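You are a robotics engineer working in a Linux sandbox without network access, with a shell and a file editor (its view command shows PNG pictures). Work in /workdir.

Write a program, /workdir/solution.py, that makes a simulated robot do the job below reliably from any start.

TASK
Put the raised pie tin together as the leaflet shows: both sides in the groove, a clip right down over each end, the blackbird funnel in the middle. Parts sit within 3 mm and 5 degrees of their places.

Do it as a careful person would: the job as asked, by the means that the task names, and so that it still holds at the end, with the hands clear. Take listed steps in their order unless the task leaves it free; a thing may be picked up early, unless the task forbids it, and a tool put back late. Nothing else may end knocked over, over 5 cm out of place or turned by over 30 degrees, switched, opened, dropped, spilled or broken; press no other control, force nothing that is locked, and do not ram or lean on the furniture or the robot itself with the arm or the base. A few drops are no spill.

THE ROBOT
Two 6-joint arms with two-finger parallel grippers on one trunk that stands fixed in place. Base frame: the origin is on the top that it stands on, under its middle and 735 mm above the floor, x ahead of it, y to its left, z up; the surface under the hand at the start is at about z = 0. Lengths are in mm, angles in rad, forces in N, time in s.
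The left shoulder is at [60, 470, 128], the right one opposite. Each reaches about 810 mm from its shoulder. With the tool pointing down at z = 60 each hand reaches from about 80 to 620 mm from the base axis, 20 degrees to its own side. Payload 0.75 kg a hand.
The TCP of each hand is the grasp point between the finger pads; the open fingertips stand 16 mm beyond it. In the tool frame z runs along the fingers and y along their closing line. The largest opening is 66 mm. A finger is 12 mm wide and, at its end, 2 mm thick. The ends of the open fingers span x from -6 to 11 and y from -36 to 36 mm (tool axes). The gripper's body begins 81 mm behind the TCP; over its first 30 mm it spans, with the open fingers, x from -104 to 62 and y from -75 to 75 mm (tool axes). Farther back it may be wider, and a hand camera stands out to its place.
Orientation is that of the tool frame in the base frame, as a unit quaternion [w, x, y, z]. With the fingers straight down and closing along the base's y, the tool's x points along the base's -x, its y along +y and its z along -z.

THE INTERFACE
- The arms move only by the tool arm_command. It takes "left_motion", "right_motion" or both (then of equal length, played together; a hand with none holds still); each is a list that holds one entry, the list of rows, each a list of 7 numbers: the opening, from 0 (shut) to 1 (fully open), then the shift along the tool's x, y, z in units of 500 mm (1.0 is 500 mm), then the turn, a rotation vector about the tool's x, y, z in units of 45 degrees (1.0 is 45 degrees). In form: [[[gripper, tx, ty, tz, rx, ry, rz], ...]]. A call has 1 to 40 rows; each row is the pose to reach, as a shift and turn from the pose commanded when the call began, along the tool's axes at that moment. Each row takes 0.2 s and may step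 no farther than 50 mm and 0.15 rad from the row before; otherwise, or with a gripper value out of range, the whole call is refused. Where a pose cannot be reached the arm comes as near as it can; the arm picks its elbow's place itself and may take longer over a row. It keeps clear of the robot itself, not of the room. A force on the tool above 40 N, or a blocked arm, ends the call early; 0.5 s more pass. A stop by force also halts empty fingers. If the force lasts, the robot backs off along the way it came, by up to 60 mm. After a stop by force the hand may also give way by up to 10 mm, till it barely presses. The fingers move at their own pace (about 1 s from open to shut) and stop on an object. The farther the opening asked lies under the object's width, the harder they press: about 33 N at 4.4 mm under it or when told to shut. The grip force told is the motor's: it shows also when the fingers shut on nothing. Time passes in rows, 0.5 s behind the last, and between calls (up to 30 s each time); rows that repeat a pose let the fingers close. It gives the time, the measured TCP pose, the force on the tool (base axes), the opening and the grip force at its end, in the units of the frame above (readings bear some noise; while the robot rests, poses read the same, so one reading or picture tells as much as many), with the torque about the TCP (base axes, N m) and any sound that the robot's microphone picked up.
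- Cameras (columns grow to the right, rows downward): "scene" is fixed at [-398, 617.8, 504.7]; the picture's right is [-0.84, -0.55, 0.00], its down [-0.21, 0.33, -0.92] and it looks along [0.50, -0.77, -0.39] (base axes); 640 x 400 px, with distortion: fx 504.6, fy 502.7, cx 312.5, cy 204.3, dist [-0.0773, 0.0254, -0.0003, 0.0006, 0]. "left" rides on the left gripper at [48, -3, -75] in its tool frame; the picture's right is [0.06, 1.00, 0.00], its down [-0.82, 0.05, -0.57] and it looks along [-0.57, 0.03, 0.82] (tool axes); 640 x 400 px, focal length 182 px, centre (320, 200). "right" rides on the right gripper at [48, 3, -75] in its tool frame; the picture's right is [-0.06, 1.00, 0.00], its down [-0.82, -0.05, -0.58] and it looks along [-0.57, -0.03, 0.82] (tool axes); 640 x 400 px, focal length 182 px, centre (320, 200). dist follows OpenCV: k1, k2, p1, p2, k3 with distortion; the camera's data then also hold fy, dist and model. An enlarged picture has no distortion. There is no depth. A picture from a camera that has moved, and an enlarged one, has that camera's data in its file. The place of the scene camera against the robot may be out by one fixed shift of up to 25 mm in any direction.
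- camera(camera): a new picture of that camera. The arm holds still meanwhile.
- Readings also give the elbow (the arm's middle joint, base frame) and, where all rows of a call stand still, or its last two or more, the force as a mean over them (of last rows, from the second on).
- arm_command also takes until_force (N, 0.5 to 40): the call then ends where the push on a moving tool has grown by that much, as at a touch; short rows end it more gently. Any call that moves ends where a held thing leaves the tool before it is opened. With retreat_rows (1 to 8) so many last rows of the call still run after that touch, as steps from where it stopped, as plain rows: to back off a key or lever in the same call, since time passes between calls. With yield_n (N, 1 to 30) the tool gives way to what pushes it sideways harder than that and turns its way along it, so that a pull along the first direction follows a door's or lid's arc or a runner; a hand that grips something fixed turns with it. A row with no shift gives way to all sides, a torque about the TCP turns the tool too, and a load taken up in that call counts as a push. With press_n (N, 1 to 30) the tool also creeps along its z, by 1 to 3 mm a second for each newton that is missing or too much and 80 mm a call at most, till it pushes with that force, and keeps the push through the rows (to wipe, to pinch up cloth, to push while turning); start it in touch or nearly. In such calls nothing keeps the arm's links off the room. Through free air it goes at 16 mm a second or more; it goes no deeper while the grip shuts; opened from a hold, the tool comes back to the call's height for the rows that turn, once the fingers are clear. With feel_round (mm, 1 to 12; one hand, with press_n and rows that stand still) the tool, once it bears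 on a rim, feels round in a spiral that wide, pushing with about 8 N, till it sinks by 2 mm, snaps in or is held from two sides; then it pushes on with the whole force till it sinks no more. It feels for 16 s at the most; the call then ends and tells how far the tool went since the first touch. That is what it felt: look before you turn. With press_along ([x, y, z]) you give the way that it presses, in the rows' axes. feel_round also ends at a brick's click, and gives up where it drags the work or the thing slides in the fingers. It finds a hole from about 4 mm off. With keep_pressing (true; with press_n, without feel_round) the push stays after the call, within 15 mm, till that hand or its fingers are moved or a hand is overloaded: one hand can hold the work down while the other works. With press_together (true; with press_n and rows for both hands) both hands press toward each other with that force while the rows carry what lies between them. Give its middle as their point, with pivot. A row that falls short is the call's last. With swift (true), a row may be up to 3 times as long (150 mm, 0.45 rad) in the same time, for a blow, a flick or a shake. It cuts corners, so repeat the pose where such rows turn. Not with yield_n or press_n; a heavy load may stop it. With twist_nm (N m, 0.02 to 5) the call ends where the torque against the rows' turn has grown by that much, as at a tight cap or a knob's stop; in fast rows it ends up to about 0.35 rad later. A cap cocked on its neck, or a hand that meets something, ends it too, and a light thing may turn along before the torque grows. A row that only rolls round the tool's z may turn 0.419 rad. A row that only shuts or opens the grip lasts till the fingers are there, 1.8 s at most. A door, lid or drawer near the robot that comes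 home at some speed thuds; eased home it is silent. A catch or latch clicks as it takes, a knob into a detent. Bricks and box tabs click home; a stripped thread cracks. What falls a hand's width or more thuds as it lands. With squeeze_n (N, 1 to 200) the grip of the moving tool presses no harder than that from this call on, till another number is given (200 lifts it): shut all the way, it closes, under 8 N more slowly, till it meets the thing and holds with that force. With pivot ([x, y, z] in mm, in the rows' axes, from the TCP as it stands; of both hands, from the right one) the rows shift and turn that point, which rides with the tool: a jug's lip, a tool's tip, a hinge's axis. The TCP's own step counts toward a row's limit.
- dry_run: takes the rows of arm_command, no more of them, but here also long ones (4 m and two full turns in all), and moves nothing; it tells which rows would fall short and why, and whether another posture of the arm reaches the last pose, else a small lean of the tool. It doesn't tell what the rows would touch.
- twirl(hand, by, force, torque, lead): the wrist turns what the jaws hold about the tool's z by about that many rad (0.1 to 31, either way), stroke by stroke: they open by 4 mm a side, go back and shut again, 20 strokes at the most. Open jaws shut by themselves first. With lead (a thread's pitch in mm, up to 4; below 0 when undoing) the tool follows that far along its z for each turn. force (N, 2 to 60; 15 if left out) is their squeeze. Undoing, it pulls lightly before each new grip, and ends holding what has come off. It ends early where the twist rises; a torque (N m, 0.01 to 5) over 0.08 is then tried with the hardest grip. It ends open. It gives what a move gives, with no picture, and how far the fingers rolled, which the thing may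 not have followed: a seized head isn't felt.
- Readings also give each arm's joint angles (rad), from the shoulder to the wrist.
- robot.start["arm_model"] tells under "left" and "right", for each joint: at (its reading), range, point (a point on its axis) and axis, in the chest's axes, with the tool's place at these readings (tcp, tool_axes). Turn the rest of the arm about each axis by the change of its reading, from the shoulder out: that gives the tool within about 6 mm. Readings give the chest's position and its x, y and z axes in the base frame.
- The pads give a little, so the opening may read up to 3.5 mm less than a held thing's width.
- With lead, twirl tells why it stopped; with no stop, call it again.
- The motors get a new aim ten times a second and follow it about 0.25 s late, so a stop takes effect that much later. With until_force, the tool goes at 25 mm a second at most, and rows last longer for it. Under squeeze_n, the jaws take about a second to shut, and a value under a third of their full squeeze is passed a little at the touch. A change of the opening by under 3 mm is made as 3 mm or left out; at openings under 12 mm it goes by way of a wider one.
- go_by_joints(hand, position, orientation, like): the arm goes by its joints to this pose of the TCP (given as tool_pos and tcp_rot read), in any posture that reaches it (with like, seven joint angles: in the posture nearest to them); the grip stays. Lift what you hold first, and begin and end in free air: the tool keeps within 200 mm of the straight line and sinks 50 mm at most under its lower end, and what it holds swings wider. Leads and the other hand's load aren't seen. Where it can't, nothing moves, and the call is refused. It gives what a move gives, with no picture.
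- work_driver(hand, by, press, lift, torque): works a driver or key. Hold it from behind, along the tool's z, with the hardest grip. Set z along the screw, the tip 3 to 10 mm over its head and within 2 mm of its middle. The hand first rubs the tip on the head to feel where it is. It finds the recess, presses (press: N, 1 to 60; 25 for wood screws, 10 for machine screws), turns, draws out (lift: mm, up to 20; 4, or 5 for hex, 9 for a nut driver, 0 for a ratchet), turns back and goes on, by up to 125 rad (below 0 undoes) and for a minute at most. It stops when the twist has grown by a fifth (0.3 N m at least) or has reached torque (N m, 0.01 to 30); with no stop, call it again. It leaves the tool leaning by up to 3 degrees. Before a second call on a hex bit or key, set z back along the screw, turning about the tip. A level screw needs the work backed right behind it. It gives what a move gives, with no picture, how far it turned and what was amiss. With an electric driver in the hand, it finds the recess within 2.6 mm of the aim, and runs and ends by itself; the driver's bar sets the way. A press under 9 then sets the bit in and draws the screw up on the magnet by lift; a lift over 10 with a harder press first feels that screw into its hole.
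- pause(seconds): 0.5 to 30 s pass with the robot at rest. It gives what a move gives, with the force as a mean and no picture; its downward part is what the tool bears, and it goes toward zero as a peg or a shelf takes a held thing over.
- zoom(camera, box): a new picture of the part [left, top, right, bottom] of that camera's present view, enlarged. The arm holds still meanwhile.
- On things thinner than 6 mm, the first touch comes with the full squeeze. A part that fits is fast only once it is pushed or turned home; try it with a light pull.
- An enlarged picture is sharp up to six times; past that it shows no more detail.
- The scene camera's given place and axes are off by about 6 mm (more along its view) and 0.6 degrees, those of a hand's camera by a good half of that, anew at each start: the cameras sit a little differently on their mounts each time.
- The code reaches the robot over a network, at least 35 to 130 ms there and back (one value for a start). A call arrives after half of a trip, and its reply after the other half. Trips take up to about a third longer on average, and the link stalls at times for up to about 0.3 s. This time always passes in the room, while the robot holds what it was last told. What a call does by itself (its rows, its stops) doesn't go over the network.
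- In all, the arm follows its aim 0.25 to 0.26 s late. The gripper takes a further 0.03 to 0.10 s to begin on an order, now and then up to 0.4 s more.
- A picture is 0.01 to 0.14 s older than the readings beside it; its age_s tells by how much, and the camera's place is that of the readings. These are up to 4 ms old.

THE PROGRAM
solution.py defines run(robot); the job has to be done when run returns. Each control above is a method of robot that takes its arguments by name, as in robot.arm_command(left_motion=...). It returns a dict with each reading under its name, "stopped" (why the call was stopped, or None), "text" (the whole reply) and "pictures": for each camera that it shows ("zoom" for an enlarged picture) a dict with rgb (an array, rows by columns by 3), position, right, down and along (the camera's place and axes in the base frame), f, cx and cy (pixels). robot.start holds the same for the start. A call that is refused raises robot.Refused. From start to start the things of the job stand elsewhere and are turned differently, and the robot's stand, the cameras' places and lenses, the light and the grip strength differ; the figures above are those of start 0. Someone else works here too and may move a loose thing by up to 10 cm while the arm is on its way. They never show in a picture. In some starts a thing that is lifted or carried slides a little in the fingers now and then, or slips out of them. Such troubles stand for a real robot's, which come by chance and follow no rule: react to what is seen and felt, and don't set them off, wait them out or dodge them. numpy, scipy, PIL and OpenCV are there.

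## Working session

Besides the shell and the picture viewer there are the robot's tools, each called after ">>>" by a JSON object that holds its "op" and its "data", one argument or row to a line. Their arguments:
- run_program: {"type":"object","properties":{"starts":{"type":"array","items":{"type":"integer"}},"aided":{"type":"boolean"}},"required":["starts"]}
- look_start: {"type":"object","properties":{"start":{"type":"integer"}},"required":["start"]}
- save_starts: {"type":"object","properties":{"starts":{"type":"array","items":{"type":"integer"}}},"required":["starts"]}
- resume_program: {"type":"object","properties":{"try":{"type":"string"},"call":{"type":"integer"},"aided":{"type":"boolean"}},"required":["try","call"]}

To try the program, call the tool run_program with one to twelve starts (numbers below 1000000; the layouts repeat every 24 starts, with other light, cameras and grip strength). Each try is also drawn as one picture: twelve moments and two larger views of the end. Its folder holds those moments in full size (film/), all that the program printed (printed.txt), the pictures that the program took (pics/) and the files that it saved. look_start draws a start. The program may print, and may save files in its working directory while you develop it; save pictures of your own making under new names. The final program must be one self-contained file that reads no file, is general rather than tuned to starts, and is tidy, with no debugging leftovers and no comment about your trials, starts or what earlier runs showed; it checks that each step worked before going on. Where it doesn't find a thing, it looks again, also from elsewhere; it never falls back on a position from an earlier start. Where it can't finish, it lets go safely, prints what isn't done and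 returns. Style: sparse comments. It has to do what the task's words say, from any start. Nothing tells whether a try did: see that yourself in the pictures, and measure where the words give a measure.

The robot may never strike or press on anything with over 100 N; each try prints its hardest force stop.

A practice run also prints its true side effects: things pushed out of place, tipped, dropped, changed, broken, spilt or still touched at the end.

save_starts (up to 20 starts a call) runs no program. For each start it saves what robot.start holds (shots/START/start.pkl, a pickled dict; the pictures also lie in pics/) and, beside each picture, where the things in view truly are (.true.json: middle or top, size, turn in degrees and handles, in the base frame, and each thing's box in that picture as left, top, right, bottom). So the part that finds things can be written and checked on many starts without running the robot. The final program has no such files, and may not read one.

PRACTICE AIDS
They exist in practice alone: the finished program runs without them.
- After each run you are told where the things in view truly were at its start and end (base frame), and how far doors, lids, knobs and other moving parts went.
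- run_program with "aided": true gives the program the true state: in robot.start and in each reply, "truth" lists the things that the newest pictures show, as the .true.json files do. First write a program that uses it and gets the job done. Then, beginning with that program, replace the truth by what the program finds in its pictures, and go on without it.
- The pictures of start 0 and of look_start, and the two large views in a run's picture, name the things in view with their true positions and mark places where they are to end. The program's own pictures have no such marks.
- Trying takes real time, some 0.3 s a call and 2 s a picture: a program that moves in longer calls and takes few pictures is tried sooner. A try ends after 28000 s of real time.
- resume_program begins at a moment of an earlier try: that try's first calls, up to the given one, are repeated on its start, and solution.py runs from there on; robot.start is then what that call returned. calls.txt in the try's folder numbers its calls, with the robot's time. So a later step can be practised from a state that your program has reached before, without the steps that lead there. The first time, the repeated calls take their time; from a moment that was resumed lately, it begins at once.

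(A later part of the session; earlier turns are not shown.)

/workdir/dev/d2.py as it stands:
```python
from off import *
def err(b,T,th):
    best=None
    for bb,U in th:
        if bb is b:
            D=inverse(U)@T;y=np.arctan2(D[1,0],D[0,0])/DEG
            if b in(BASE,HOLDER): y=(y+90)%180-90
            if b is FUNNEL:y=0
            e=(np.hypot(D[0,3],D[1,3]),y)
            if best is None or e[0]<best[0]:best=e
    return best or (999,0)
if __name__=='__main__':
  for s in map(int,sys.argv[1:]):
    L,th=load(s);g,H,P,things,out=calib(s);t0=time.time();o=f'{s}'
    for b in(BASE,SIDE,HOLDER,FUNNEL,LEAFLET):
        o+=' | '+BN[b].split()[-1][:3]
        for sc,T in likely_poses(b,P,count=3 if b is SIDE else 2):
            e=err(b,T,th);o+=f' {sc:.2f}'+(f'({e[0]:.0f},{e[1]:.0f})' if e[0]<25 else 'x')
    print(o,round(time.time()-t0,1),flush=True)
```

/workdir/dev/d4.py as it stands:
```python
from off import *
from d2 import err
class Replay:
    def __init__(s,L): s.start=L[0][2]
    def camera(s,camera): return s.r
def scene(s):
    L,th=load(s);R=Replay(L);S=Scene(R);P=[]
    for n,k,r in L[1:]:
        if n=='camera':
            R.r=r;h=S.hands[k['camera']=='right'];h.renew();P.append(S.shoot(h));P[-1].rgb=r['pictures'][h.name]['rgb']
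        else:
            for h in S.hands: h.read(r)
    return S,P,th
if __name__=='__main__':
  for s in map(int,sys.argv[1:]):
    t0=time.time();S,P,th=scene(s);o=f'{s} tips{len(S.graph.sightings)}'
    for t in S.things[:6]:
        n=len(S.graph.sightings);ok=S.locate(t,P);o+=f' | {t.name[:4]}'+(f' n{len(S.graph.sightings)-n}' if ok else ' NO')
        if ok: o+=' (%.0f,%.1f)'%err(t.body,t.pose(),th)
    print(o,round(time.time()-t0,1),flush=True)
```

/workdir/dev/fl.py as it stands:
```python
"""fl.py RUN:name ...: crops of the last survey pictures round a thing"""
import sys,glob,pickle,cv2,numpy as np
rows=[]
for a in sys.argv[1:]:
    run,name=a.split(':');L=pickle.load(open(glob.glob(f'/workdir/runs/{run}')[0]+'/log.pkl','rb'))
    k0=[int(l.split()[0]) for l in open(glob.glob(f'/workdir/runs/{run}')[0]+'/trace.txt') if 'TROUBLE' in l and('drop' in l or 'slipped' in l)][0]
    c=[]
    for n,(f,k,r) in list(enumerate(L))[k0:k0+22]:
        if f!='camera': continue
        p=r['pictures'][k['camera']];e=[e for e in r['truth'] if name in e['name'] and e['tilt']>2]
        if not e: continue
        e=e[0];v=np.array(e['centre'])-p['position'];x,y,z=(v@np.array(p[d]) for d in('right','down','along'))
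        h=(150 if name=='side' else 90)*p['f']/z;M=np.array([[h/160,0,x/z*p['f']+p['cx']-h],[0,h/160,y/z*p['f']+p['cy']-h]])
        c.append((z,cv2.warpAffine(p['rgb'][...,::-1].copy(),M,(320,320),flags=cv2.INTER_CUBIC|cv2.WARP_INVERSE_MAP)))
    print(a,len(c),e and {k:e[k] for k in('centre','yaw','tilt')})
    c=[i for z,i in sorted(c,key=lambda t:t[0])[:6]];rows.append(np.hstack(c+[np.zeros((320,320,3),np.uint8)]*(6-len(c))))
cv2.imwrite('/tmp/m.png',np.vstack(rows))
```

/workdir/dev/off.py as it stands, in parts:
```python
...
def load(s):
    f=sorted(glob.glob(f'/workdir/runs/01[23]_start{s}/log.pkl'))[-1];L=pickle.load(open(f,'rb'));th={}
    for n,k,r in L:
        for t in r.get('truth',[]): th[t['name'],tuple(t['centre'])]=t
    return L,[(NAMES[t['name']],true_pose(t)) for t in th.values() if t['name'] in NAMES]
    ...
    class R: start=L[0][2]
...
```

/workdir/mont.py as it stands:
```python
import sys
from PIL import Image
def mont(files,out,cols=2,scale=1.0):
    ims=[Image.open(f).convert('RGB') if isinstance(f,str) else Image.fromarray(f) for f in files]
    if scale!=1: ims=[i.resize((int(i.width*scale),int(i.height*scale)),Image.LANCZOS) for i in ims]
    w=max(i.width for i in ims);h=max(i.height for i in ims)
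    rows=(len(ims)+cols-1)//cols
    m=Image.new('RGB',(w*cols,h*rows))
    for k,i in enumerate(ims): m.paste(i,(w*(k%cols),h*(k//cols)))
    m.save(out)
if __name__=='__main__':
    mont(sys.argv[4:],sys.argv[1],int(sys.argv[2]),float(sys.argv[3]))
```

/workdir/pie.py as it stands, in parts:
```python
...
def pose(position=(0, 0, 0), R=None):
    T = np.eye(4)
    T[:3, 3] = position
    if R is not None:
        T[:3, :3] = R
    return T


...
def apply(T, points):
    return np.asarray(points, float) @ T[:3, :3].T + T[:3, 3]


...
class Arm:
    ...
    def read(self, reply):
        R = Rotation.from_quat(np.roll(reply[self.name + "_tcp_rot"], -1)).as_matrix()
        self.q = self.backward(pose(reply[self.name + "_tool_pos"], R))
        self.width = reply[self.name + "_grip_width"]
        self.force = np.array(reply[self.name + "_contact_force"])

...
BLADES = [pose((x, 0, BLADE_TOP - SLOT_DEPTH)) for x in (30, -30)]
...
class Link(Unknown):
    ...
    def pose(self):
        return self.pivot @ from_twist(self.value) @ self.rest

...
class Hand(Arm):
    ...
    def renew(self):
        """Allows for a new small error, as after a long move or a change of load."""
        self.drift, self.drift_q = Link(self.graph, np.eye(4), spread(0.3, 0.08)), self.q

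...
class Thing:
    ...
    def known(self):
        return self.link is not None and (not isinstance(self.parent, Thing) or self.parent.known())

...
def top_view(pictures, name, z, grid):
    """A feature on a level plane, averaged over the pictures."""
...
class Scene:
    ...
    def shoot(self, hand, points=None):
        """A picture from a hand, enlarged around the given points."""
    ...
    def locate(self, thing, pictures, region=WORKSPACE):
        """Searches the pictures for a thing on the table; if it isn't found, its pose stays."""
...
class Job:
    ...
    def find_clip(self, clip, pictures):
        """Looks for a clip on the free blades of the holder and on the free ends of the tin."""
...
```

```bash
cd /workdir && sed -i "s/if 'TROUBLE' in l and('drop' in l or 'slipped' in l)/if 'TROUBLE' in l and('drop' in l or 'slipped' in l)/" dev/fl.py && python dev/fl.py 026_start201:funnel 026_start203:funnel 021_start49:funnel && python -c "
import cv2;i=cv2.imread('/tmp/m.png');cv2.imwrite('/tmp/m.png',cv2.resize(i,None,fx=.7,fy=.7,interpolation=cv2.INTER_AREA))"; cat > dev/d26.py <<'EOF'
"""d26.py RUNS: first survey of each run -> are all things found; yellow at the clips' heads"""
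from off import *
import pie,glob
from d4 import Replay
for d in sorted(sum((glob.glob(f'/workdir/runs/{a}') for a in sys.argv[1:]),[])):
    L=pickle.load(open(d+'/log.pkl','rb'));R=Replay(L);J=Job(R);S=J.scene;P=[]
    for n,k,r in L[1:18]:
        if n=='camera' and len(P)<8: R.r=r;h=S.hands[k['camera']=='right'];h.renew();P.append(S.shoot(h))
        elif n!='zoom' and n!='camera':
            for h in S.hands: h.read(r)
    for t in S.things[:2]: S.locate(t,P)
    o=d.split('start')[-1]+':'
    for B in BLADES:
        for z in(61,66):
            head=apply(S.holder.pose()@B,z*Z);o+=' %.2f'%top_view(P,'yellow',head[2],head[None,None,:2])[0,0]
    for c in S.clips: J.find_clip(c,P);o+=' ok' if c.known() else ' NO'
    print(o,end=' | ',flush=True)
EOF
cd dev; (OPENBLAS_NUM_THREADS=1 python d26.py '023*' '026*' > /tmp/a.txt & OPENBLAS_NUM_THREADS=1 python d26.py '024*' '022*' > /tmp/b.txt; wait); cat /tmp/a.txt /tmp/b.txt
```

```text
026_start201:funnel 9 {'centre': [228.0, 97.0, 16.0], 'yaw': -4.0, 'tilt': 92}
026_start203:funnel 9 {'centre': [245.0, 67.0, 18.0], 'yaw': -21.0, 'tilt': 102}
021_start49:funnel 9 {'centre': [294.0, 125.0, 27.0], 'yaw': 156.0, 'tilt': 105}
71: 0.08 -0.29 0.83 0.78 ok ok | 72: -0.83 -0.83 -0.32 -0.21 NO NO | 73: 0.91 0.91 0.93 0.93 ok ok | 74: 0.25 0.78 0.39 0.83 ok ok | 75: -0.60 -0.83 0.16 -0.83 ok NO | 76: -0.83 -0.91 -0.78 -0.91 NO NO | 77: -0.34 -0.87 0.07 -0.53 ok NO | 78: -0.21 -0.21 0.10 0.58 ok ok | 79: 0.27 0.27 -0.83 -0.83 ok NO | 80: 0.00 0.00 0.59 0.54 ok ok | 81: 0.63 0.15 0.83 0.80 ok ok | 82: -0.16 0.16 -0.21 -0.38 ok NO | 201: 0.08 -0.83 0.83 -0.00 ok ok | 202: 0.40 -0.03 0.15 0.27 ok ok | 203: 0.52 0.46 0.43 0.48 ok ok | 204: 0.93 0.87 0.83 0.83 ok ok | 205: -0.42 -0.20 0.93 0.91 ok NO | 206: 0.83 0.83 0.74 -0.38 ok ok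 | 207: -0.42 0.37 0.59 0.37 ok ok | 208: 0.73 0.80 0.66 0.83 ok ok | 209: 0.40 0.54 0.75 0.81 ok ok | 210: 0.53 0.20 -0.00 0.13 ok ok | 211: -0.31 -0.91 -0.83 -0.83 NO NO | 14: 0.46 0.83 0.81 0.10 ok ok | 49: 0.19 0.58 0.91 0.93 ok ok | 5: -0.18 -0.41 0.76 -0.25 ok NO | 50: 0.28 0.84 0.72 0.30 ok ok | 51: -0.83 -0.83 0.28 -0.83 ok NO | 52: -0.26 0.90 -0.41 0.37 ok ok | 54: 0.91 0.91 0.93 0.93 ok ok | 59: 0.31 0.55 0.55 0.20 ok ok | 64: 0.36 -0.65 -0.15 -0.43 ok NO | 67: -0.34 -0.91 -0.75 -0.83 NO NO | 69: 0.08 -0.78 -0.57 -0.83 ok NO | 70: 0.87 0.27 0.24 -0.33 ok ok | 83: 0.28 0.29 -0.11 0.13 ok ok | 84: 0.42 0.15 -0.41 -0.13 ok NO | 85: -0.53 -0.14 0.91 0.91 ok NO | 86: 0.27 0.83 0.69 -0.20 ok ok | 87: -0.22 -0.67 0.37 -0.83 ok NO | 88: 0.83 0.83 0.83 0.83 ok ok | 89: -0.17 0.33 0.33 0.30 ok ok | 90: 0.47 -0.71 -0.47 -0.78 ok NO | 91: 0.05 0.16 -0.02 0.65 ok ok | 92: 0.53 0.33 0.39 0.89 ok ok | 93: 0.38 0.52 -0.83 -0.83 ok NO | 94: -0.06 -0.04 0.49 -0.13 ok NO | 
```

```bash
cd /workdir && ls && cat build.sh && wc -l src/*.py && cat solution.py && cat dev/stub.py && cat dev/devrun.py
```

```text
__pycache__
build.sh
dev
lay.py
mont.py
pics
pie.py
runs
shots
solution.py
src
src019
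src021
src022
src024
start0
cd /workdir; cat src/p?.py > pie.py
  261 src/p1.py
  220 src/p2.py
  186 src/p3.py
  192 src/p4.py
  120 src/p5.py
  142 src/p6.py
  304 src/p7.py
  511 src/p8.py
 1936 total
import sys;sys.path[:0]=['/workdir/dev']
from exp_drop import run
import sys;sys.path[:0]=['/workdir/dev']
from devrun import run
"""solution.py for development: logs calls, draws every match."""
import sys,os,traceback,time; os.environ['OPENBLAS_NUM_THREADS']='1'; sys.path[:0]=['/workdir','/workdir/dev']
import pie,numpy as np,cv2
from wrap import Log
from off import draw
np.set_printoptions(precision=1,suppress=True,linewidth=170)
def run(robot,main=None):
    r=Log(robot);os.makedirs('fits',exist_ok=True);f=open('trace.txt','w');t0=time.time()
    notes=[]
    def rep(*w): print(f'{r.n:3}',*w,*notes[-6:],file=f,flush=True);notes.clear()
    pie.report=rep
    mt=pie.Scene.match_thing;fits=[]
    names={id(v):k for k,v in vars(pie).items() if isinstance(v,pie.Body)};names.update({id(v):f'FINGERS[{k}]' for k,v in pie.FINGERS.items()});names.update({id(v):f'LIMBS[{k}]' for k,v in enumerate(pie.LIMBS)})
    def match_thing(s,p,t):
        m=mt(s,p,t)
        if m.in_view and r.n>16:
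            T,C=s.graph.predict(p.chain,t.chain());I=pie.inverse(p.pose())
            bl=[(names[id(b)],B) for b,B in p.robot()+[(b,I@B) for b,B in s.solids(t)]]
            fits.append((r.n,t.name,m.T,m.edges['point'],m.agreeing,m.good,m.surprise,(names[id(t.body)],T,C,bl,p.hand.tint)))
            if t.name!='base' or m.share<.85: notes.append(f'{t.name[:2]}{m.count}/{len(m.edges)}s{m.surprise:.0f}')
        return m
    pie.Scene.match_thing=match_thing
    lk=pie.Job.look
    def look(job,hand,things,*a):
        seen=lk(job,hand,things,*a);tr=r.log[-1][2].get('truth')
        if tr:
            def err(t):
                T=t.pose();c=pie.apply(T,{'base':(0,0,8.5),'funnel':(0,0,46),'clip':(0,0,34),'side':(0,24.5,37.5)}.get(t.name,(0,0,33)))
                k=[e for e in tr if t.name in e['name'] and ('holder' in e['name'])==('holder' in t.name)]
                if not k: return None
                e=min(k,key=lambda e:np.linalg.norm(c-e['centre']));return np.r_[c-e['centre'],(pie.heading(T)/pie.DEG-e['yaw']+90)%180-90],e['tilt']
            es=[(t.name,err(t)) for t in things[:2]]
            print('    err',*(f'{n}{e[0]}t{e[1]}' for n,e in es if e is not None),file=f,flush=True)
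        return seen
    pie.Job.look=look
    try: (main or pie.run)(r)
    except Exception: traceback.print_exc(file=f);print(traceback.format_exc().splitlines()[-1])
    finally:
        pie.Scene.match_thing=mt;pie.Job.look=lk
        r.save();import pickle;pickle.dump(fits,open('fits.pkl','wb'));os.rmdir('fits');rep('real',round(time.time()-t0),'cpu',round(time.process_time()),{k:(len(v),round(sum(v))) for k,v in r.t.items()})
```

```bash
cd /workdir && cat src/p1.py src/p2.py
```

```text
"""Assembles the raised pie tin in the leaflet's order: funnel, two sides, two clips.

The hand cameras fit edge models of the parts. The same fits calibrate the soft arms.
Lengths are in mm, angles in rad, poses are 4 x 4 matrices, twists are (shift, turn).
"""
import itertools

import cv2
import numpy as np
from scipy.linalg import block_diag
from scipy.ndimage import gaussian_filter1d
from scipy.spatial import ConvexHull
from scipy.spatial.transform import Rotation

DEG = np.pi / 180
X, Y, Z = np.eye(3)
DOWN = np.diag([-1.0, 1.0, -1.0])


class Trouble(Exception):
    """A step didn't work."""


# ---------------------------------------------------------------- geometry

def unit(v):
    return v / (np.linalg.norm(v, axis=-1, keepdims=True) + 1e-12)


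def turn(vector):
    return cv2.Rodrigues(np.asarray(vector, float))[0]


def turn_vector(R):
    sine = np.array([R[2, 1] - R[1, 2], R[0, 2] - R[2, 0], R[1, 0] - R[0, 1]]) / 2
    cosine = (np.trace(R) - 1) / 2
    if cosine < -0.99:
        return cv2.Rodrigues(np.ascontiguousarray(R))[0].ravel()
    return unit(sine) * np.arctan2(np.linalg.norm(sine), cosine)


def rot_y(angle):
    c, s = np.cos(angle), np.sin(angle)
    return np.array([[c, 0, s], [0, 1, 0], [-s, 0, c]])


def rot_z(angle):
    c, s = np.cos(angle), np.sin(angle)
    return np.array([[c, -s, 0], [s, c, 0], [0, 0, 1]])


def pose(position=(0, 0, 0), R=None):
    T = np.eye(4)
    T[:3, 3] = position
    if R is not None:
        T[:3, :3] = R
    return T


def inverse(T):
    return pose(-T[:3, 3] @ T[:3, :3], T[:3, :3].T)


def apply(T, points):
    return np.asarray(points, float) @ T[:3, :3].T + T[:3, 3]


def from_twist(twist):
    return pose(twist[:3], turn(twist[3:]))


def to_twist(T):
    return np.concatenate([T[:3, 3], turn_vector(T[:3, :3])])


def adjoint(T):
    (x, y, z), R = T[:3, 3], T[:3, :3]
    A = np.zeros((6, 6))
    A[:3, :3] = A[3:, 3:] = R
    A[:3, 3:] = np.array([[0, -z, y], [z, 0, -x], [-y, x, 0]]) @ R
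    return A


def distance(A, B):
    return np.linalg.norm(A[:3, 3] - B[:3, 3])


def tilt(T):
    return np.arccos(np.clip(T[2, 2], -1, 1))


def heading(T):
    return np.arctan2(T[1, 0] - T[0, 1], T[0, 0] + T[1, 1])


def spread(shift, turning):
    return np.concatenate([np.broadcast_to(shift, 3), np.broadcast_to(turning, 3) * DEG]).astype(float)


def between(A, B, share):
    return A @ from_twist(share * to_twist(inverse(A) @ B))


# ---------------------------------------------------------------- arms

UPPER_ARM, FOREARM, HAND = np.hypot(300, 60), 300.0, 199.75
BEND = np.arctan2(60, 300)
LOWEST = np.array([-2.9, -1.2, 0.40, -2.9, 0.30, -2.95])
HIGHEST = np.array([2.9, 1.18, 2.95, 2.9, 2.13, 2.95])
SLACK = np.array([0.7, 1.0, 1.2, 2.0, 2.0, 2.5]) / 1000
FULL_OPENING = 66.0


class Arm:
    """Kinematics and motion of one arm, in the joint angles that its motors read."""

    def __init__(self, robot, name):
        self.robot, self.name = robot, name
        self.side = 1 if name == "left" else -1
        self.shoulder = np.array([60, 470 * self.side, 128.0])
        self.opening = FULL_OPENING
        self.friction = np.array([[0, 0, -2, 0, -9, 0], [5, 8, 5, 2, 2.5, 4]]).T / 1000
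        self.doubt = np.tile(np.diag([0.004, 0.002]) ** 2, (6, 1, 1))
        self.read(robot.start)
        self.aim = self.forward(self.q + self.lead(self.q, 0))

    def frames(self, q):
        upper = rot_z(q[0])
        fore = upper @ rot_y(q[1] + q[2])
        cuff = fore @ rot_z(q[3])
        R = cuff @ rot_y(q[4]) @ rot_z(q[5])
        elbow = self.shoulder + UPPER_ARM * (upper @ rot_y(q[1] + BEND))[:, 2]
        wrist = elbow + FOREARM * fore[:, 2]
        axes = np.array([Z, upper[:, 1], upper[:, 1], fore[:, 2], cuff[:, 1], R[:, 2]])
        origins = np.array([self.shoulder, self.shoulder, elbow, wrist, wrist, wrist])
        return axes, origins, pose(wrist + HAND * R[:, 2], R)

    def forward(self, q):
        return self.frames(q)[2]

    def backward(self, T):
        wrist = T[:3, 3] - HAND * T[:3, 2] - self.shoulder
        reach = np.linalg.norm(wrist)
        slope = np.arctan2(np.hypot(*wrist[:2]), wrist[2])
        excess = UPPER_ARM ** 2 - FOREARM ** 2
        upper = slope - np.arccos(min(1, (reach ** 2 + excess) / (2 * UPPER_ARM * reach))) - BEND
        fore = slope + np.arccos(np.clip((reach ** 2 - excess) / (2 * FOREARM * reach), -1, 1))
        azimuth = np.arctan2(wrist[1], wrist[0])
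        M = (rot_z(azimuth) @ rot_y(fore)).T @ T[:3, :3]
        return np.array([azimuth, upper, fore - upper, np.arctan2(M[1, 2], M[0, 2]),
                         np.arccos(np.clip(M[2, 2], -1, 1)), np.arctan2(M[2, 1], -M[2, 0])])

    def gravity(self, q):
        """The joints' load from the arm's own weight, in rough units."""
        axes, origins, T = self.frames(q)
        palm = origins[3] + 100 * T[:3, 2]
        load = np.zeros(6)
        for mass, point, joints in ((0.7, origins[2], 2), (0.7, origins[3], 3), (0.6, palm, 6),
                                    (0.3, palm - 50 * T[:3, 0], 6)):
            lever = point - origins[:joints]
            load[:joints] += mass * (lever[:, 0] * axes[:joints, 1] - lever[:, 1] * axes[:joints, 0])
        return load / 1000

    def band(self, q):
        return np.array([1, 0.33 + 1.1 * self.gravity(q)[1], 1, 1, 1, 1])

    def lead(self, q, heading):
        """How far the command is ahead of joints that have last moved that way."""
        sag = np.array([0, -0.02 * self.gravity(q)[1], 0, 0, 0, 0])
        return sag + self.friction[:, 0] + self.friction[:, 1] * self.band(q) * heading

    def learn(self, heading, travel):
        """Kalman update of each joint's offset and friction from where it came to rest."""
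        self.doubt[:, 0, 0] += 0.0004 ** 2 + (0.004 * min(travel, 1)) ** 2
        surprise = self.backward(self.aim) - self.q - self.lead(self.q, heading)
        for j in np.flatnonzero(heading):
            H = np.array([1, self.band(self.q)[j] * heading[j]])
            gain = self.doubt[j] @ H / (H @ self.doubt[j] @ H + 0.002 ** 2)
            self.friction[j] += gain * np.clip(surprise[j], -0.012, 0.012)
            self.doubt[j] -= np.outer(gain, H @ self.doubt[j])
        self.friction[:, 1] = np.maximum(self.friction[:, 1], 0.001)

    def read(self, reply):
        R = Rotation.from_quat(np.roll(reply[self.name + "_tcp_rot"], -1)).as_matrix()
        self.q = self.backward(pose(reply[self.name + "_tool_pos"], R))
        self.width = reply[self.name + "_grip_width"]
        self.force = np.array(reply[self.name + "_contact_force"])

    def send(self, aims, **options):
        """Plays commanded poses; returns why the robot cut them short, or None."""
        while aims:
            twists = [to_twist(inverse(self.aim) @ T) for T in aims[:40]]
            rows = [[self.opening / FULL_OPENING, *(t[:3] / 500), *(t[3:] / (45 * DEG))]
                    for t in itertools.takewhile(lambda t: np.linalg.norm(t[3:]) < 2.8, twists)]
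            motion = {self.name + "_motion": [np.array(rows).tolist()]}
            reply = self.robot.arm_command(**motion, **options)
            self.aim, aims = aims[len(rows) - 1], aims[len(rows):]
            self.read(reply)
            reason = reply["stopped"] or ("out of reach" if "out of reach" in reply["text"] else None)
            if reason:
                self.rest()
                return reason
        return None

    def rest(self):
        """Commands the pose that the arm has: that takes the load off it and makes the command known."""
        reply = self.robot.pause(seconds=0.5)
        self.read(reply)
        self.aim = self.forward(self.q + self.lead(self.q, 0))
        orientation = np.roll(Rotation.from_matrix(self.aim[:3, :3]).as_quat(), 1)
        try:
            self.read(self.robot.go_by_joints(hand=self.name, position=self.aim[:3, 3].tolist(),
                                              orientation=orientation.tolist(),
                                              like=list(reply[self.name + "_joint angles"])))
        except self.robot.Refused:
            self.doubt[:, 0, 0] += 0.008 ** 2

    def timed(self, path, pace):
        """Spaces rows along a joint path, easing in and out."""
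        path = np.array([self.q, *path])
        poses = [self.forward(q) for q in path]
        legs = [max(distance(A, B) / 28, np.abs(b - a).max() / 0.1, np.abs(b - a).sum() / 0.2,
                    np.linalg.norm(turn_vector(A[:3, :3].T @ B[:3, :3])) / 0.1, 1e-9)
                for a, b, A, B in zip(path, path[1:], poses, poses[1:])]
        along = np.concatenate([[0], np.cumsum(legs)]) / pace
        for count in itertools.count(2):
            k = np.arange(count)
            speed = np.minimum(1, np.minimum((k + 1) / 3, (count - k - 0.5) / 4))
            if speed.sum() >= along[-1]:
                break
        marks = np.cumsum(speed) / speed.sum() * along[-1]
        return np.stack([np.interp(marks, along, joint) for joint in path.T], 1)

    def follow(self, path, pace=1.0, free=True, **options):
        """Moves along a joint path, leading each joint by its friction and sag."""
        start = anchor = self.q
        strain = self.backward(self.aim) - start - self.lead(start, 0)
        resting = np.clip(strain / (self.friction[:, 1] * self.band(start)), -2, 2)
        heading, aims = np.zeros(6), []
        for q in self.timed(path, pace):
            moving = np.abs(q - anchor) > SLACK
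            heading = np.where(moving, np.sign(q - anchor), heading)
            anchor = np.where(moving, q, anchor)
            goal = np.where(heading == 0, start, q)
            aims.append(self.forward(goal + self.lead(q, np.where(heading == 0, resting, heading))))
        reason = self.send(aims + [aims[-1]] * 2, **options)
        if free and not reason:
            self.learn(heading, np.linalg.norm(self.q - start))
        return reason

    def nudge(self, shift):
        """Adds a small shift to the command, and whatever each joint lacks to overcome its friction."""
        step, command = self.backward(pose(shift) @ self.forward(self.q)) - self.q, self.backward(self.aim)
        heading = np.sign(step) * (np.abs(step) > SLACK)
        lacking = np.maximum(heading * (self.q + self.lead(self.q, 0.8 * heading) - command), 0)
        aim = self.forward(command + step + heading * lacking)
        return self.send([between(self.aim, aim, 0.5), aim, aim])

    def grip(self, opening):
        self.opening = opening
        self.send([self.aim] * 4)


# ---------------------------------------------------------------- shapes

BRIGHT, ON_TABLE, DARK, WARM, RIDGE, STEP = range(6)
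EDGE = np.dtype([("point", float, 3), ("tangent", float, 3), ("outward", float, 3),
                 ("faces", float, (2, 3)), ("kind", int), ("outline", bool)])


def creases(corners, spacing):
    """Points along a convex piece's edges, with their direction and the two faces that meet there."""
    hull = ConvexHull(corners)
    for face, neighbours in enumerate(hull.neighbors):
        for k, other in enumerate(neighbours):
            faces = hull.equations[[face, other], :3]
            if other > face and faces[0] @ faces[1] < 0.99999:
                a, b = hull.points[np.delete(hull.simplices[face], k)]
                count = max(1, round(np.linalg.norm(b - a) / spacing))
                for share in (np.arange(count) + 0.5) / count:
                    yield a + share * (b - a), unit(b - a), faces


def outline(corners, kind, spacing, keep=lambda point: True, outermost=True):
    """Edges that show where they bound a convex piece; the outermost must bound the whole body too."""
    return [(point, tangent, unit(faces.sum(0)), faces, kind, outermost)
            for point, tangent, faces in creases(corners, spacing) if keep(point)]


def line(points, outward, kind, facing=None):
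    """A fixed edge; with facing, it shows only from that side."""
    points = np.asarray(points, float)
    outward = np.broadcast_to(outward, points.shape)
    faces = [(Z, -Z)] * len(points) if facing is None else [(n, 0 * n) for n in facing]
    return [(p, t, o, f, kind, False)
            for p, t, o, f in zip(points, unit(np.gradient(points, axis=0)), outward, faces)]


def box(xs, ys, zs):
    return np.array(list(itertools.product(xs, ys, zs)), float)


def circle(count):
    angles = np.arange(count) * 2 * np.pi / count
    return np.stack([np.cos(angles), np.sin(angles), 0 * angles], 1)


def lathe(profile, count=20):
    return np.vstack([radius * circle(count) + z * Z for z, radius in profile])


class Body:
    """Convex pieces, for clearance and hiding, and the edges that a camera can fit, true to the given error."""

    def __init__(self, pieces, edges=(), spacing=14, least_share=0.65, error=0.12):
        planes = [np.unique(ConvexHull(p).equations.round(4), axis=0) for p in pieces]
        self.planes = np.vstack(planes)
        self.firsts = np.cumsum([0] + [len(p) for p in planes[:-1]])
        self.pieces, self.corners = pieces, np.vstack(pieces)
        points = np.vstack([self.corners] + [[c[0] for c in creases(p, spacing)] for p in pieces])
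        self.points = points[np.unique((points / 5).round(), axis=0, return_index=True)[1]]
        self.centre = (self.corners.min(0) + self.corners.max(0)) / 2
        self.radius = np.linalg.norm(self.corners - self.centre, axis=1).max()
        self.edges, self.least_share, self.error = np.array(list(edges), EDGE), least_share, error

    def clearances(self, points):
        heights = points @ self.planes[:, :3].T + self.planes[:, 3]
        return np.maximum.reduceat(heights, self.firsts, axis=1).min(1)

    def clearance(self, points):
        return self.clearances(points[np.linalg.norm(points - self.centre, axis=1) < self.radius + FAR]).min(initial=FAR)

    def hides(self, eye, points, margin=0.0, beyond=-2.0):
        """Which lines of sight meet the body, up to so far beyond their points."""
        start = self.planes[:, :3] @ eye + self.planes[:, 3] - margin
        closing = (eye - points) @ self.planes[:, :3].T
        crossing = start / np.where(np.abs(closing) < 1e-9, 1e-9, closing)
        enter = np.maximum.reduceat(np.where(closing > -1e-9, crossing, 0), self.firsts, axis=1)
        leave = np.minimum.reduceat(np.where(closing > -1e-9, np.inf, crossing), self.firsts, axis=1)
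        end = 1 + beyond / np.linalg.norm(eye - points, axis=1)
        return (np.maximum(enter, 0) < np.minimum(leave, end[:, None])).any(1)


FAR = 50.0


def gap(these, those):
    """The least clearance between two lists of (body, pose), up to FAR."""
    least = FAR
    for (a, A), (b, B) in itertools.product(these, those):
        if np.linalg.norm(apply(A, a.centre) - apply(B, b.centre)) < a.radius + b.radius + least:
            T = inverse(B) @ A
            least = min(least, b.clearance(apply(T, a.points)), a.clearance(apply(inverse(T), b.points)))
    return least


ARC_CENTRE, WALL_RADIUS, PLATE_RADIUS = 42.67, 90.6, 109.1
GROOVE_FLOOR, ISLAND_TOP, RING_TOP = 4.0, 11.0, 17.0
SIDE_HEIGHT, FLANGE_END, CLIP_PLACE = 75.0, 102.0, 90.0
SLOT_DEPTH, CLIP_HEIGHT, BLADE_TOP = 50.0, 68.0, 66.0
BLADES = [pose((x, 0, BLADE_TOP - SLOT_DEPTH)) for x in (30, -30)]


def arc(radius, z, count, share=1.0):
    """One of the two curves of the tin's oval, and its outward directions."""
    angles = np.arccos(ARC_CENTRE / radius) * share * np.linspace(-1, 1, count)
    outward = np.stack([np.sin(angles), np.cos(angles), 0 * angles], 1)
    return radius * outward + [0, -ARC_CENTRE, z], outward


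def oval(radius, heights, count=11):
    half = np.vstack([arc(radius, z, count)[0] for z in heights])
    return np.vstack([half, half * [-1, -1, 1]])


def make_base():
    points, outward = arc(PLATE_RADIUS, 3.7, 70, 0.98)
    edges = [e for flip in ([1, 1, 1], [-1, -1, 1]) for e in line(points * flip, outward * flip, ON_TABLE)]
    return Body([oval(PLATE_RADIUS, (0, GROOVE_FLOOR)), oval(96.5, (1, ISLAND_TOP)),
                 lathe([(1, 20.3), (RING_TOP, 20.3)], 10)], edges, least_share=0.8)


def make_side():
    inner, outer = (arc(WALL_RADIUS + d, 0, 11, s)[0] for d, s in ((-1.1, 1), (1.1, 0.975)))
    sections = [np.vstack([inner[k:k + 2], outer[k:k + 2]]) for k in range(10)]
    edges = line(arc(WALL_RADIUS, SIDE_HEIGHT - 0.2, 56, 0.94)[0], Z, RIDGE)
    heights = np.arange(5, 72, 6)
    for s in (-1, 1):
        sections += [box((79 * s, FLANGE_END * s), (0, 2.4), (0,)), box((99 * s, FLANGE_END * s), (0, 4.8), (0,))]
        edges += outline(np.vstack([sections[-1], sections[-1] + SIDE_HEIGHT * Z]), STEP, 6, lambda p: 3 < p[2] < 72)
        for offset, z, kind in ((0.8, 1.2, STEP), (0.6, 2.5, RIDGE)):
            foot, outward = arc(WALL_RADIUS + offset * s, z, 18, 0.92)
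            edges += line(foot, -Z, kind, facing=s * outward - 0.2 * Z)
        along = s * np.arange(83, 99, 2.5)
        edges += line([(x, 1.0, SIDE_HEIGHT - 0.2) for x in along], Z, RIDGE)
        for y, normal in ((0, -Y), (2.4, Y)):
            edges += line([(x, y, 0) for x in along[::2]], -Z, STEP, facing=[normal - 0.2 * Z] * 4)
        edges += line([(s * 79, 0, z) for z in heights], X, STEP, facing=[-Y] * len(heights))
    return Body([np.vstack([p, p + SIDE_HEIGHT * Z]) for p in sections], edges, least_share=0.55, error=0.3)


def make_fallen_side():
    """A side that lies on its back shows its bright inner face."""
    edges = []
    for s, z in ((-1, 0), (1, SIDE_HEIGHT)):
        rim, outward = arc(WALL_RADIUS, z, 24, 0.95)
        edges += line(rim, s * Z, BRIGHT, facing=-outward)
        edges += line([(s * FLANGE_END, 0, z) for z in range(5, 72, 6)], s * X, BRIGHT, facing=[-Y] * 12)
        for end in (-1, 1):
            edges += line([(end * x, 0, z) for x in (84, 91, 98)], s * Z, BRIGHT, facing=[-Y] * 3)
    return Body(SIDE.pieces, edges, least_share=0.55, error=0.6)


def make_funnel():
    trunk = lathe([(0, 16.2), (30, 16.5), (45, 16), (56, 13.5), (70, 9.8)])
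    head = lathe([(69, 9.8), (77, 10), (83, 9.7), (89, 7.5), (91.5, 3)], 12)
    edges = outline(trunk, DARK, 4, lambda p: 15 < p[2] < 69) + outline(head, DARK, 3, lambda p: 70 < p[2] < 89)
    edges += outline(trunk, STEP, 4, lambda p: 1 < p[2] < 11)
    for z, outward, kind in ((0, -Z, STEP), (12, Z, BRIGHT)):
        edges += line(16.2 * circle(32) + z * Z, outward, kind, facing=circle(32) - 0.03 * Z)
    beak = [apply(pose(root, turn(lean * DEG * X)), lathe([(0, 3.1), (length, 0.4)], 12))
            for root, lean, length in (((0, -0.2, 91.9), 7.5, 10.8), ((0, 5, 90.4), -37, 11.9))]
    eye = lathe([(-0.8, 0.7), (0, 1.8), (0.8, 0.7)], 8)[:, [2, 0, 1]]
    for piece in beak + [eye + [x, 1.1, 82] for x in (-10, 10)]:
        edges += outline(piece, WARM, 1.4, outermost=False)
    return Body([trunk, head, *beak], edges, least_share=0.52, error=0.25)


def make_clip():
    def prism(section):
        return np.array([(x, y, z) for x in (-4.5, 4.5) for y, z in section], float)

    half = [(5.4, SLOT_DEPTH), (8, 56.5), (8, 63), (6, 66.5), (2.5, CLIP_HEIGHT)]
    pieces = [prism([(s * y, z) for y, z in half for s in (-1, 1)])]
    prong = [(5, 0), (6.9, 0), (5.4, SLOT_DEPTH), (2.8, SLOT_DEPTH), (2.8, 6)]
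    pieces += [prism([(s * y, z) for y, z in prong]) for s in (-1, 1)]
    return Body(pieces, [e for p in pieces for e in outline(p, WARM, 2.5)], spacing=8, error=0.3)


def make_holder():
    plate = box((-55, 55), (-25, 25), (0, 10))
    blades = [box((x - 8, x + 8), (-2.4, 2.4), (1, BLADE_TOP)) for x in (-30, 30)]
    return Body([plate, *blades], outline(plate, WARM, 4))


def make_finger(s):
    """The finger on side s of the tool's y, with its pad at y = 0."""
    sections = [((-1.5, 8), 2, 16), ((-6, 11), 7, 0), ((-14, 21), 31, -42), ((-16, 24), 36, -81)]
    return Body([np.vstack([box(xs, (0, s * thickness), (z,)) for xs, thickness, z in sections])], spacing=9)


def make_fingertips():
    """The outline of the fully open fingers as their own camera sees it."""
    edges = []
    for s in (-1, 1):
        for a, b, outward in FINGER_LINES:
            edges += line(np.linspace(a, b, 8) * [1, s, 1], np.multiply(outward, [1, s, 1]), DARK)
    return Body([box((-1, 1), (-1, 1), (-200, -199))], edges)


FINGER_LINES = [((7, 33.05, 16), (-0.5, 33.05, 16), (0, -1, 1)),
                ((-2, 33.3, 14), (-5.5, 33.6, -4), (-1, -1, 0)),
                ((9.2, 35.5, 14), (16.8, 47, -19), (1, 0, 0))]

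BASE, SIDE, FUNNEL, CLIP, HOLDER = make_base(), make_side(), make_funnel(), make_clip(), make_holder()
FALLEN_SIDE = make_fallen_side()
FALLEN_FUNNEL = Body(FUNNEL.pieces[:2], FUNNEL.edges[FUNNEL.edges["kind"] != WARM], least_share=0.52, error=0.4)
FALLEN = {SIDE: FALLEN_SIDE, FUNNEL: FALLEN_FUNNEL}
LYING = {FALLEN_SIDE: pose((0, -37.5, 49), turn(-90 * DEG * X)), FALLEN_FUNNEL: pose((0, -45, 16.3), turn(-90 * DEG * X))}
LEAFLET = Body([np.vstack([box((-210, 210), (-97, 97), (0,)), box((-210, 210), (36, 46), (265,))])], spacing=30)
FINGERS, FINGERTIPS = {s: make_finger(s) for s in (-1, 1)}, make_fingertips()
PALM = Body([box((-38, 38), (-75, 75), (-111, -81)), box((-106, -30), (-25, 25), (-152, -102)),
             box((-34, 34), (-34, 34), (-228, -111))], spacing=20)
LENS = Body([box((34, 62), (-16, 16), (-95, -66))])
LIMBS = [Body([box((-32, 32), (-36, 36), (-20, 310))], spacing=35),
         Body([box((-16, 16), (-36, 36), (-20, 316)), box((-16, 90), (-36, 36), (275, 320))], spacing=35)]
POLE = Body([lathe([(0, 48), (95, 48)], 10), lathe([(90, 36), (135, 30)], 8),
             np.vstack([lathe([(100, 24)], 8), lathe([(700, 24)], 8) - 170 * X])], spacing=30)
PEDESTAL = Body([lathe([(0, 108), (16, 108)], 8), lathe([(0, 76), (160, 70)], 8),
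                 box((-190, -60), (-55, 55), (0, 75))], spacing=30)
KEEP_OUT = Body([lathe([(0, 132), (82, 132)], 16), lathe([(0, 78), (155, 78)], 10)], spacing=30)
```

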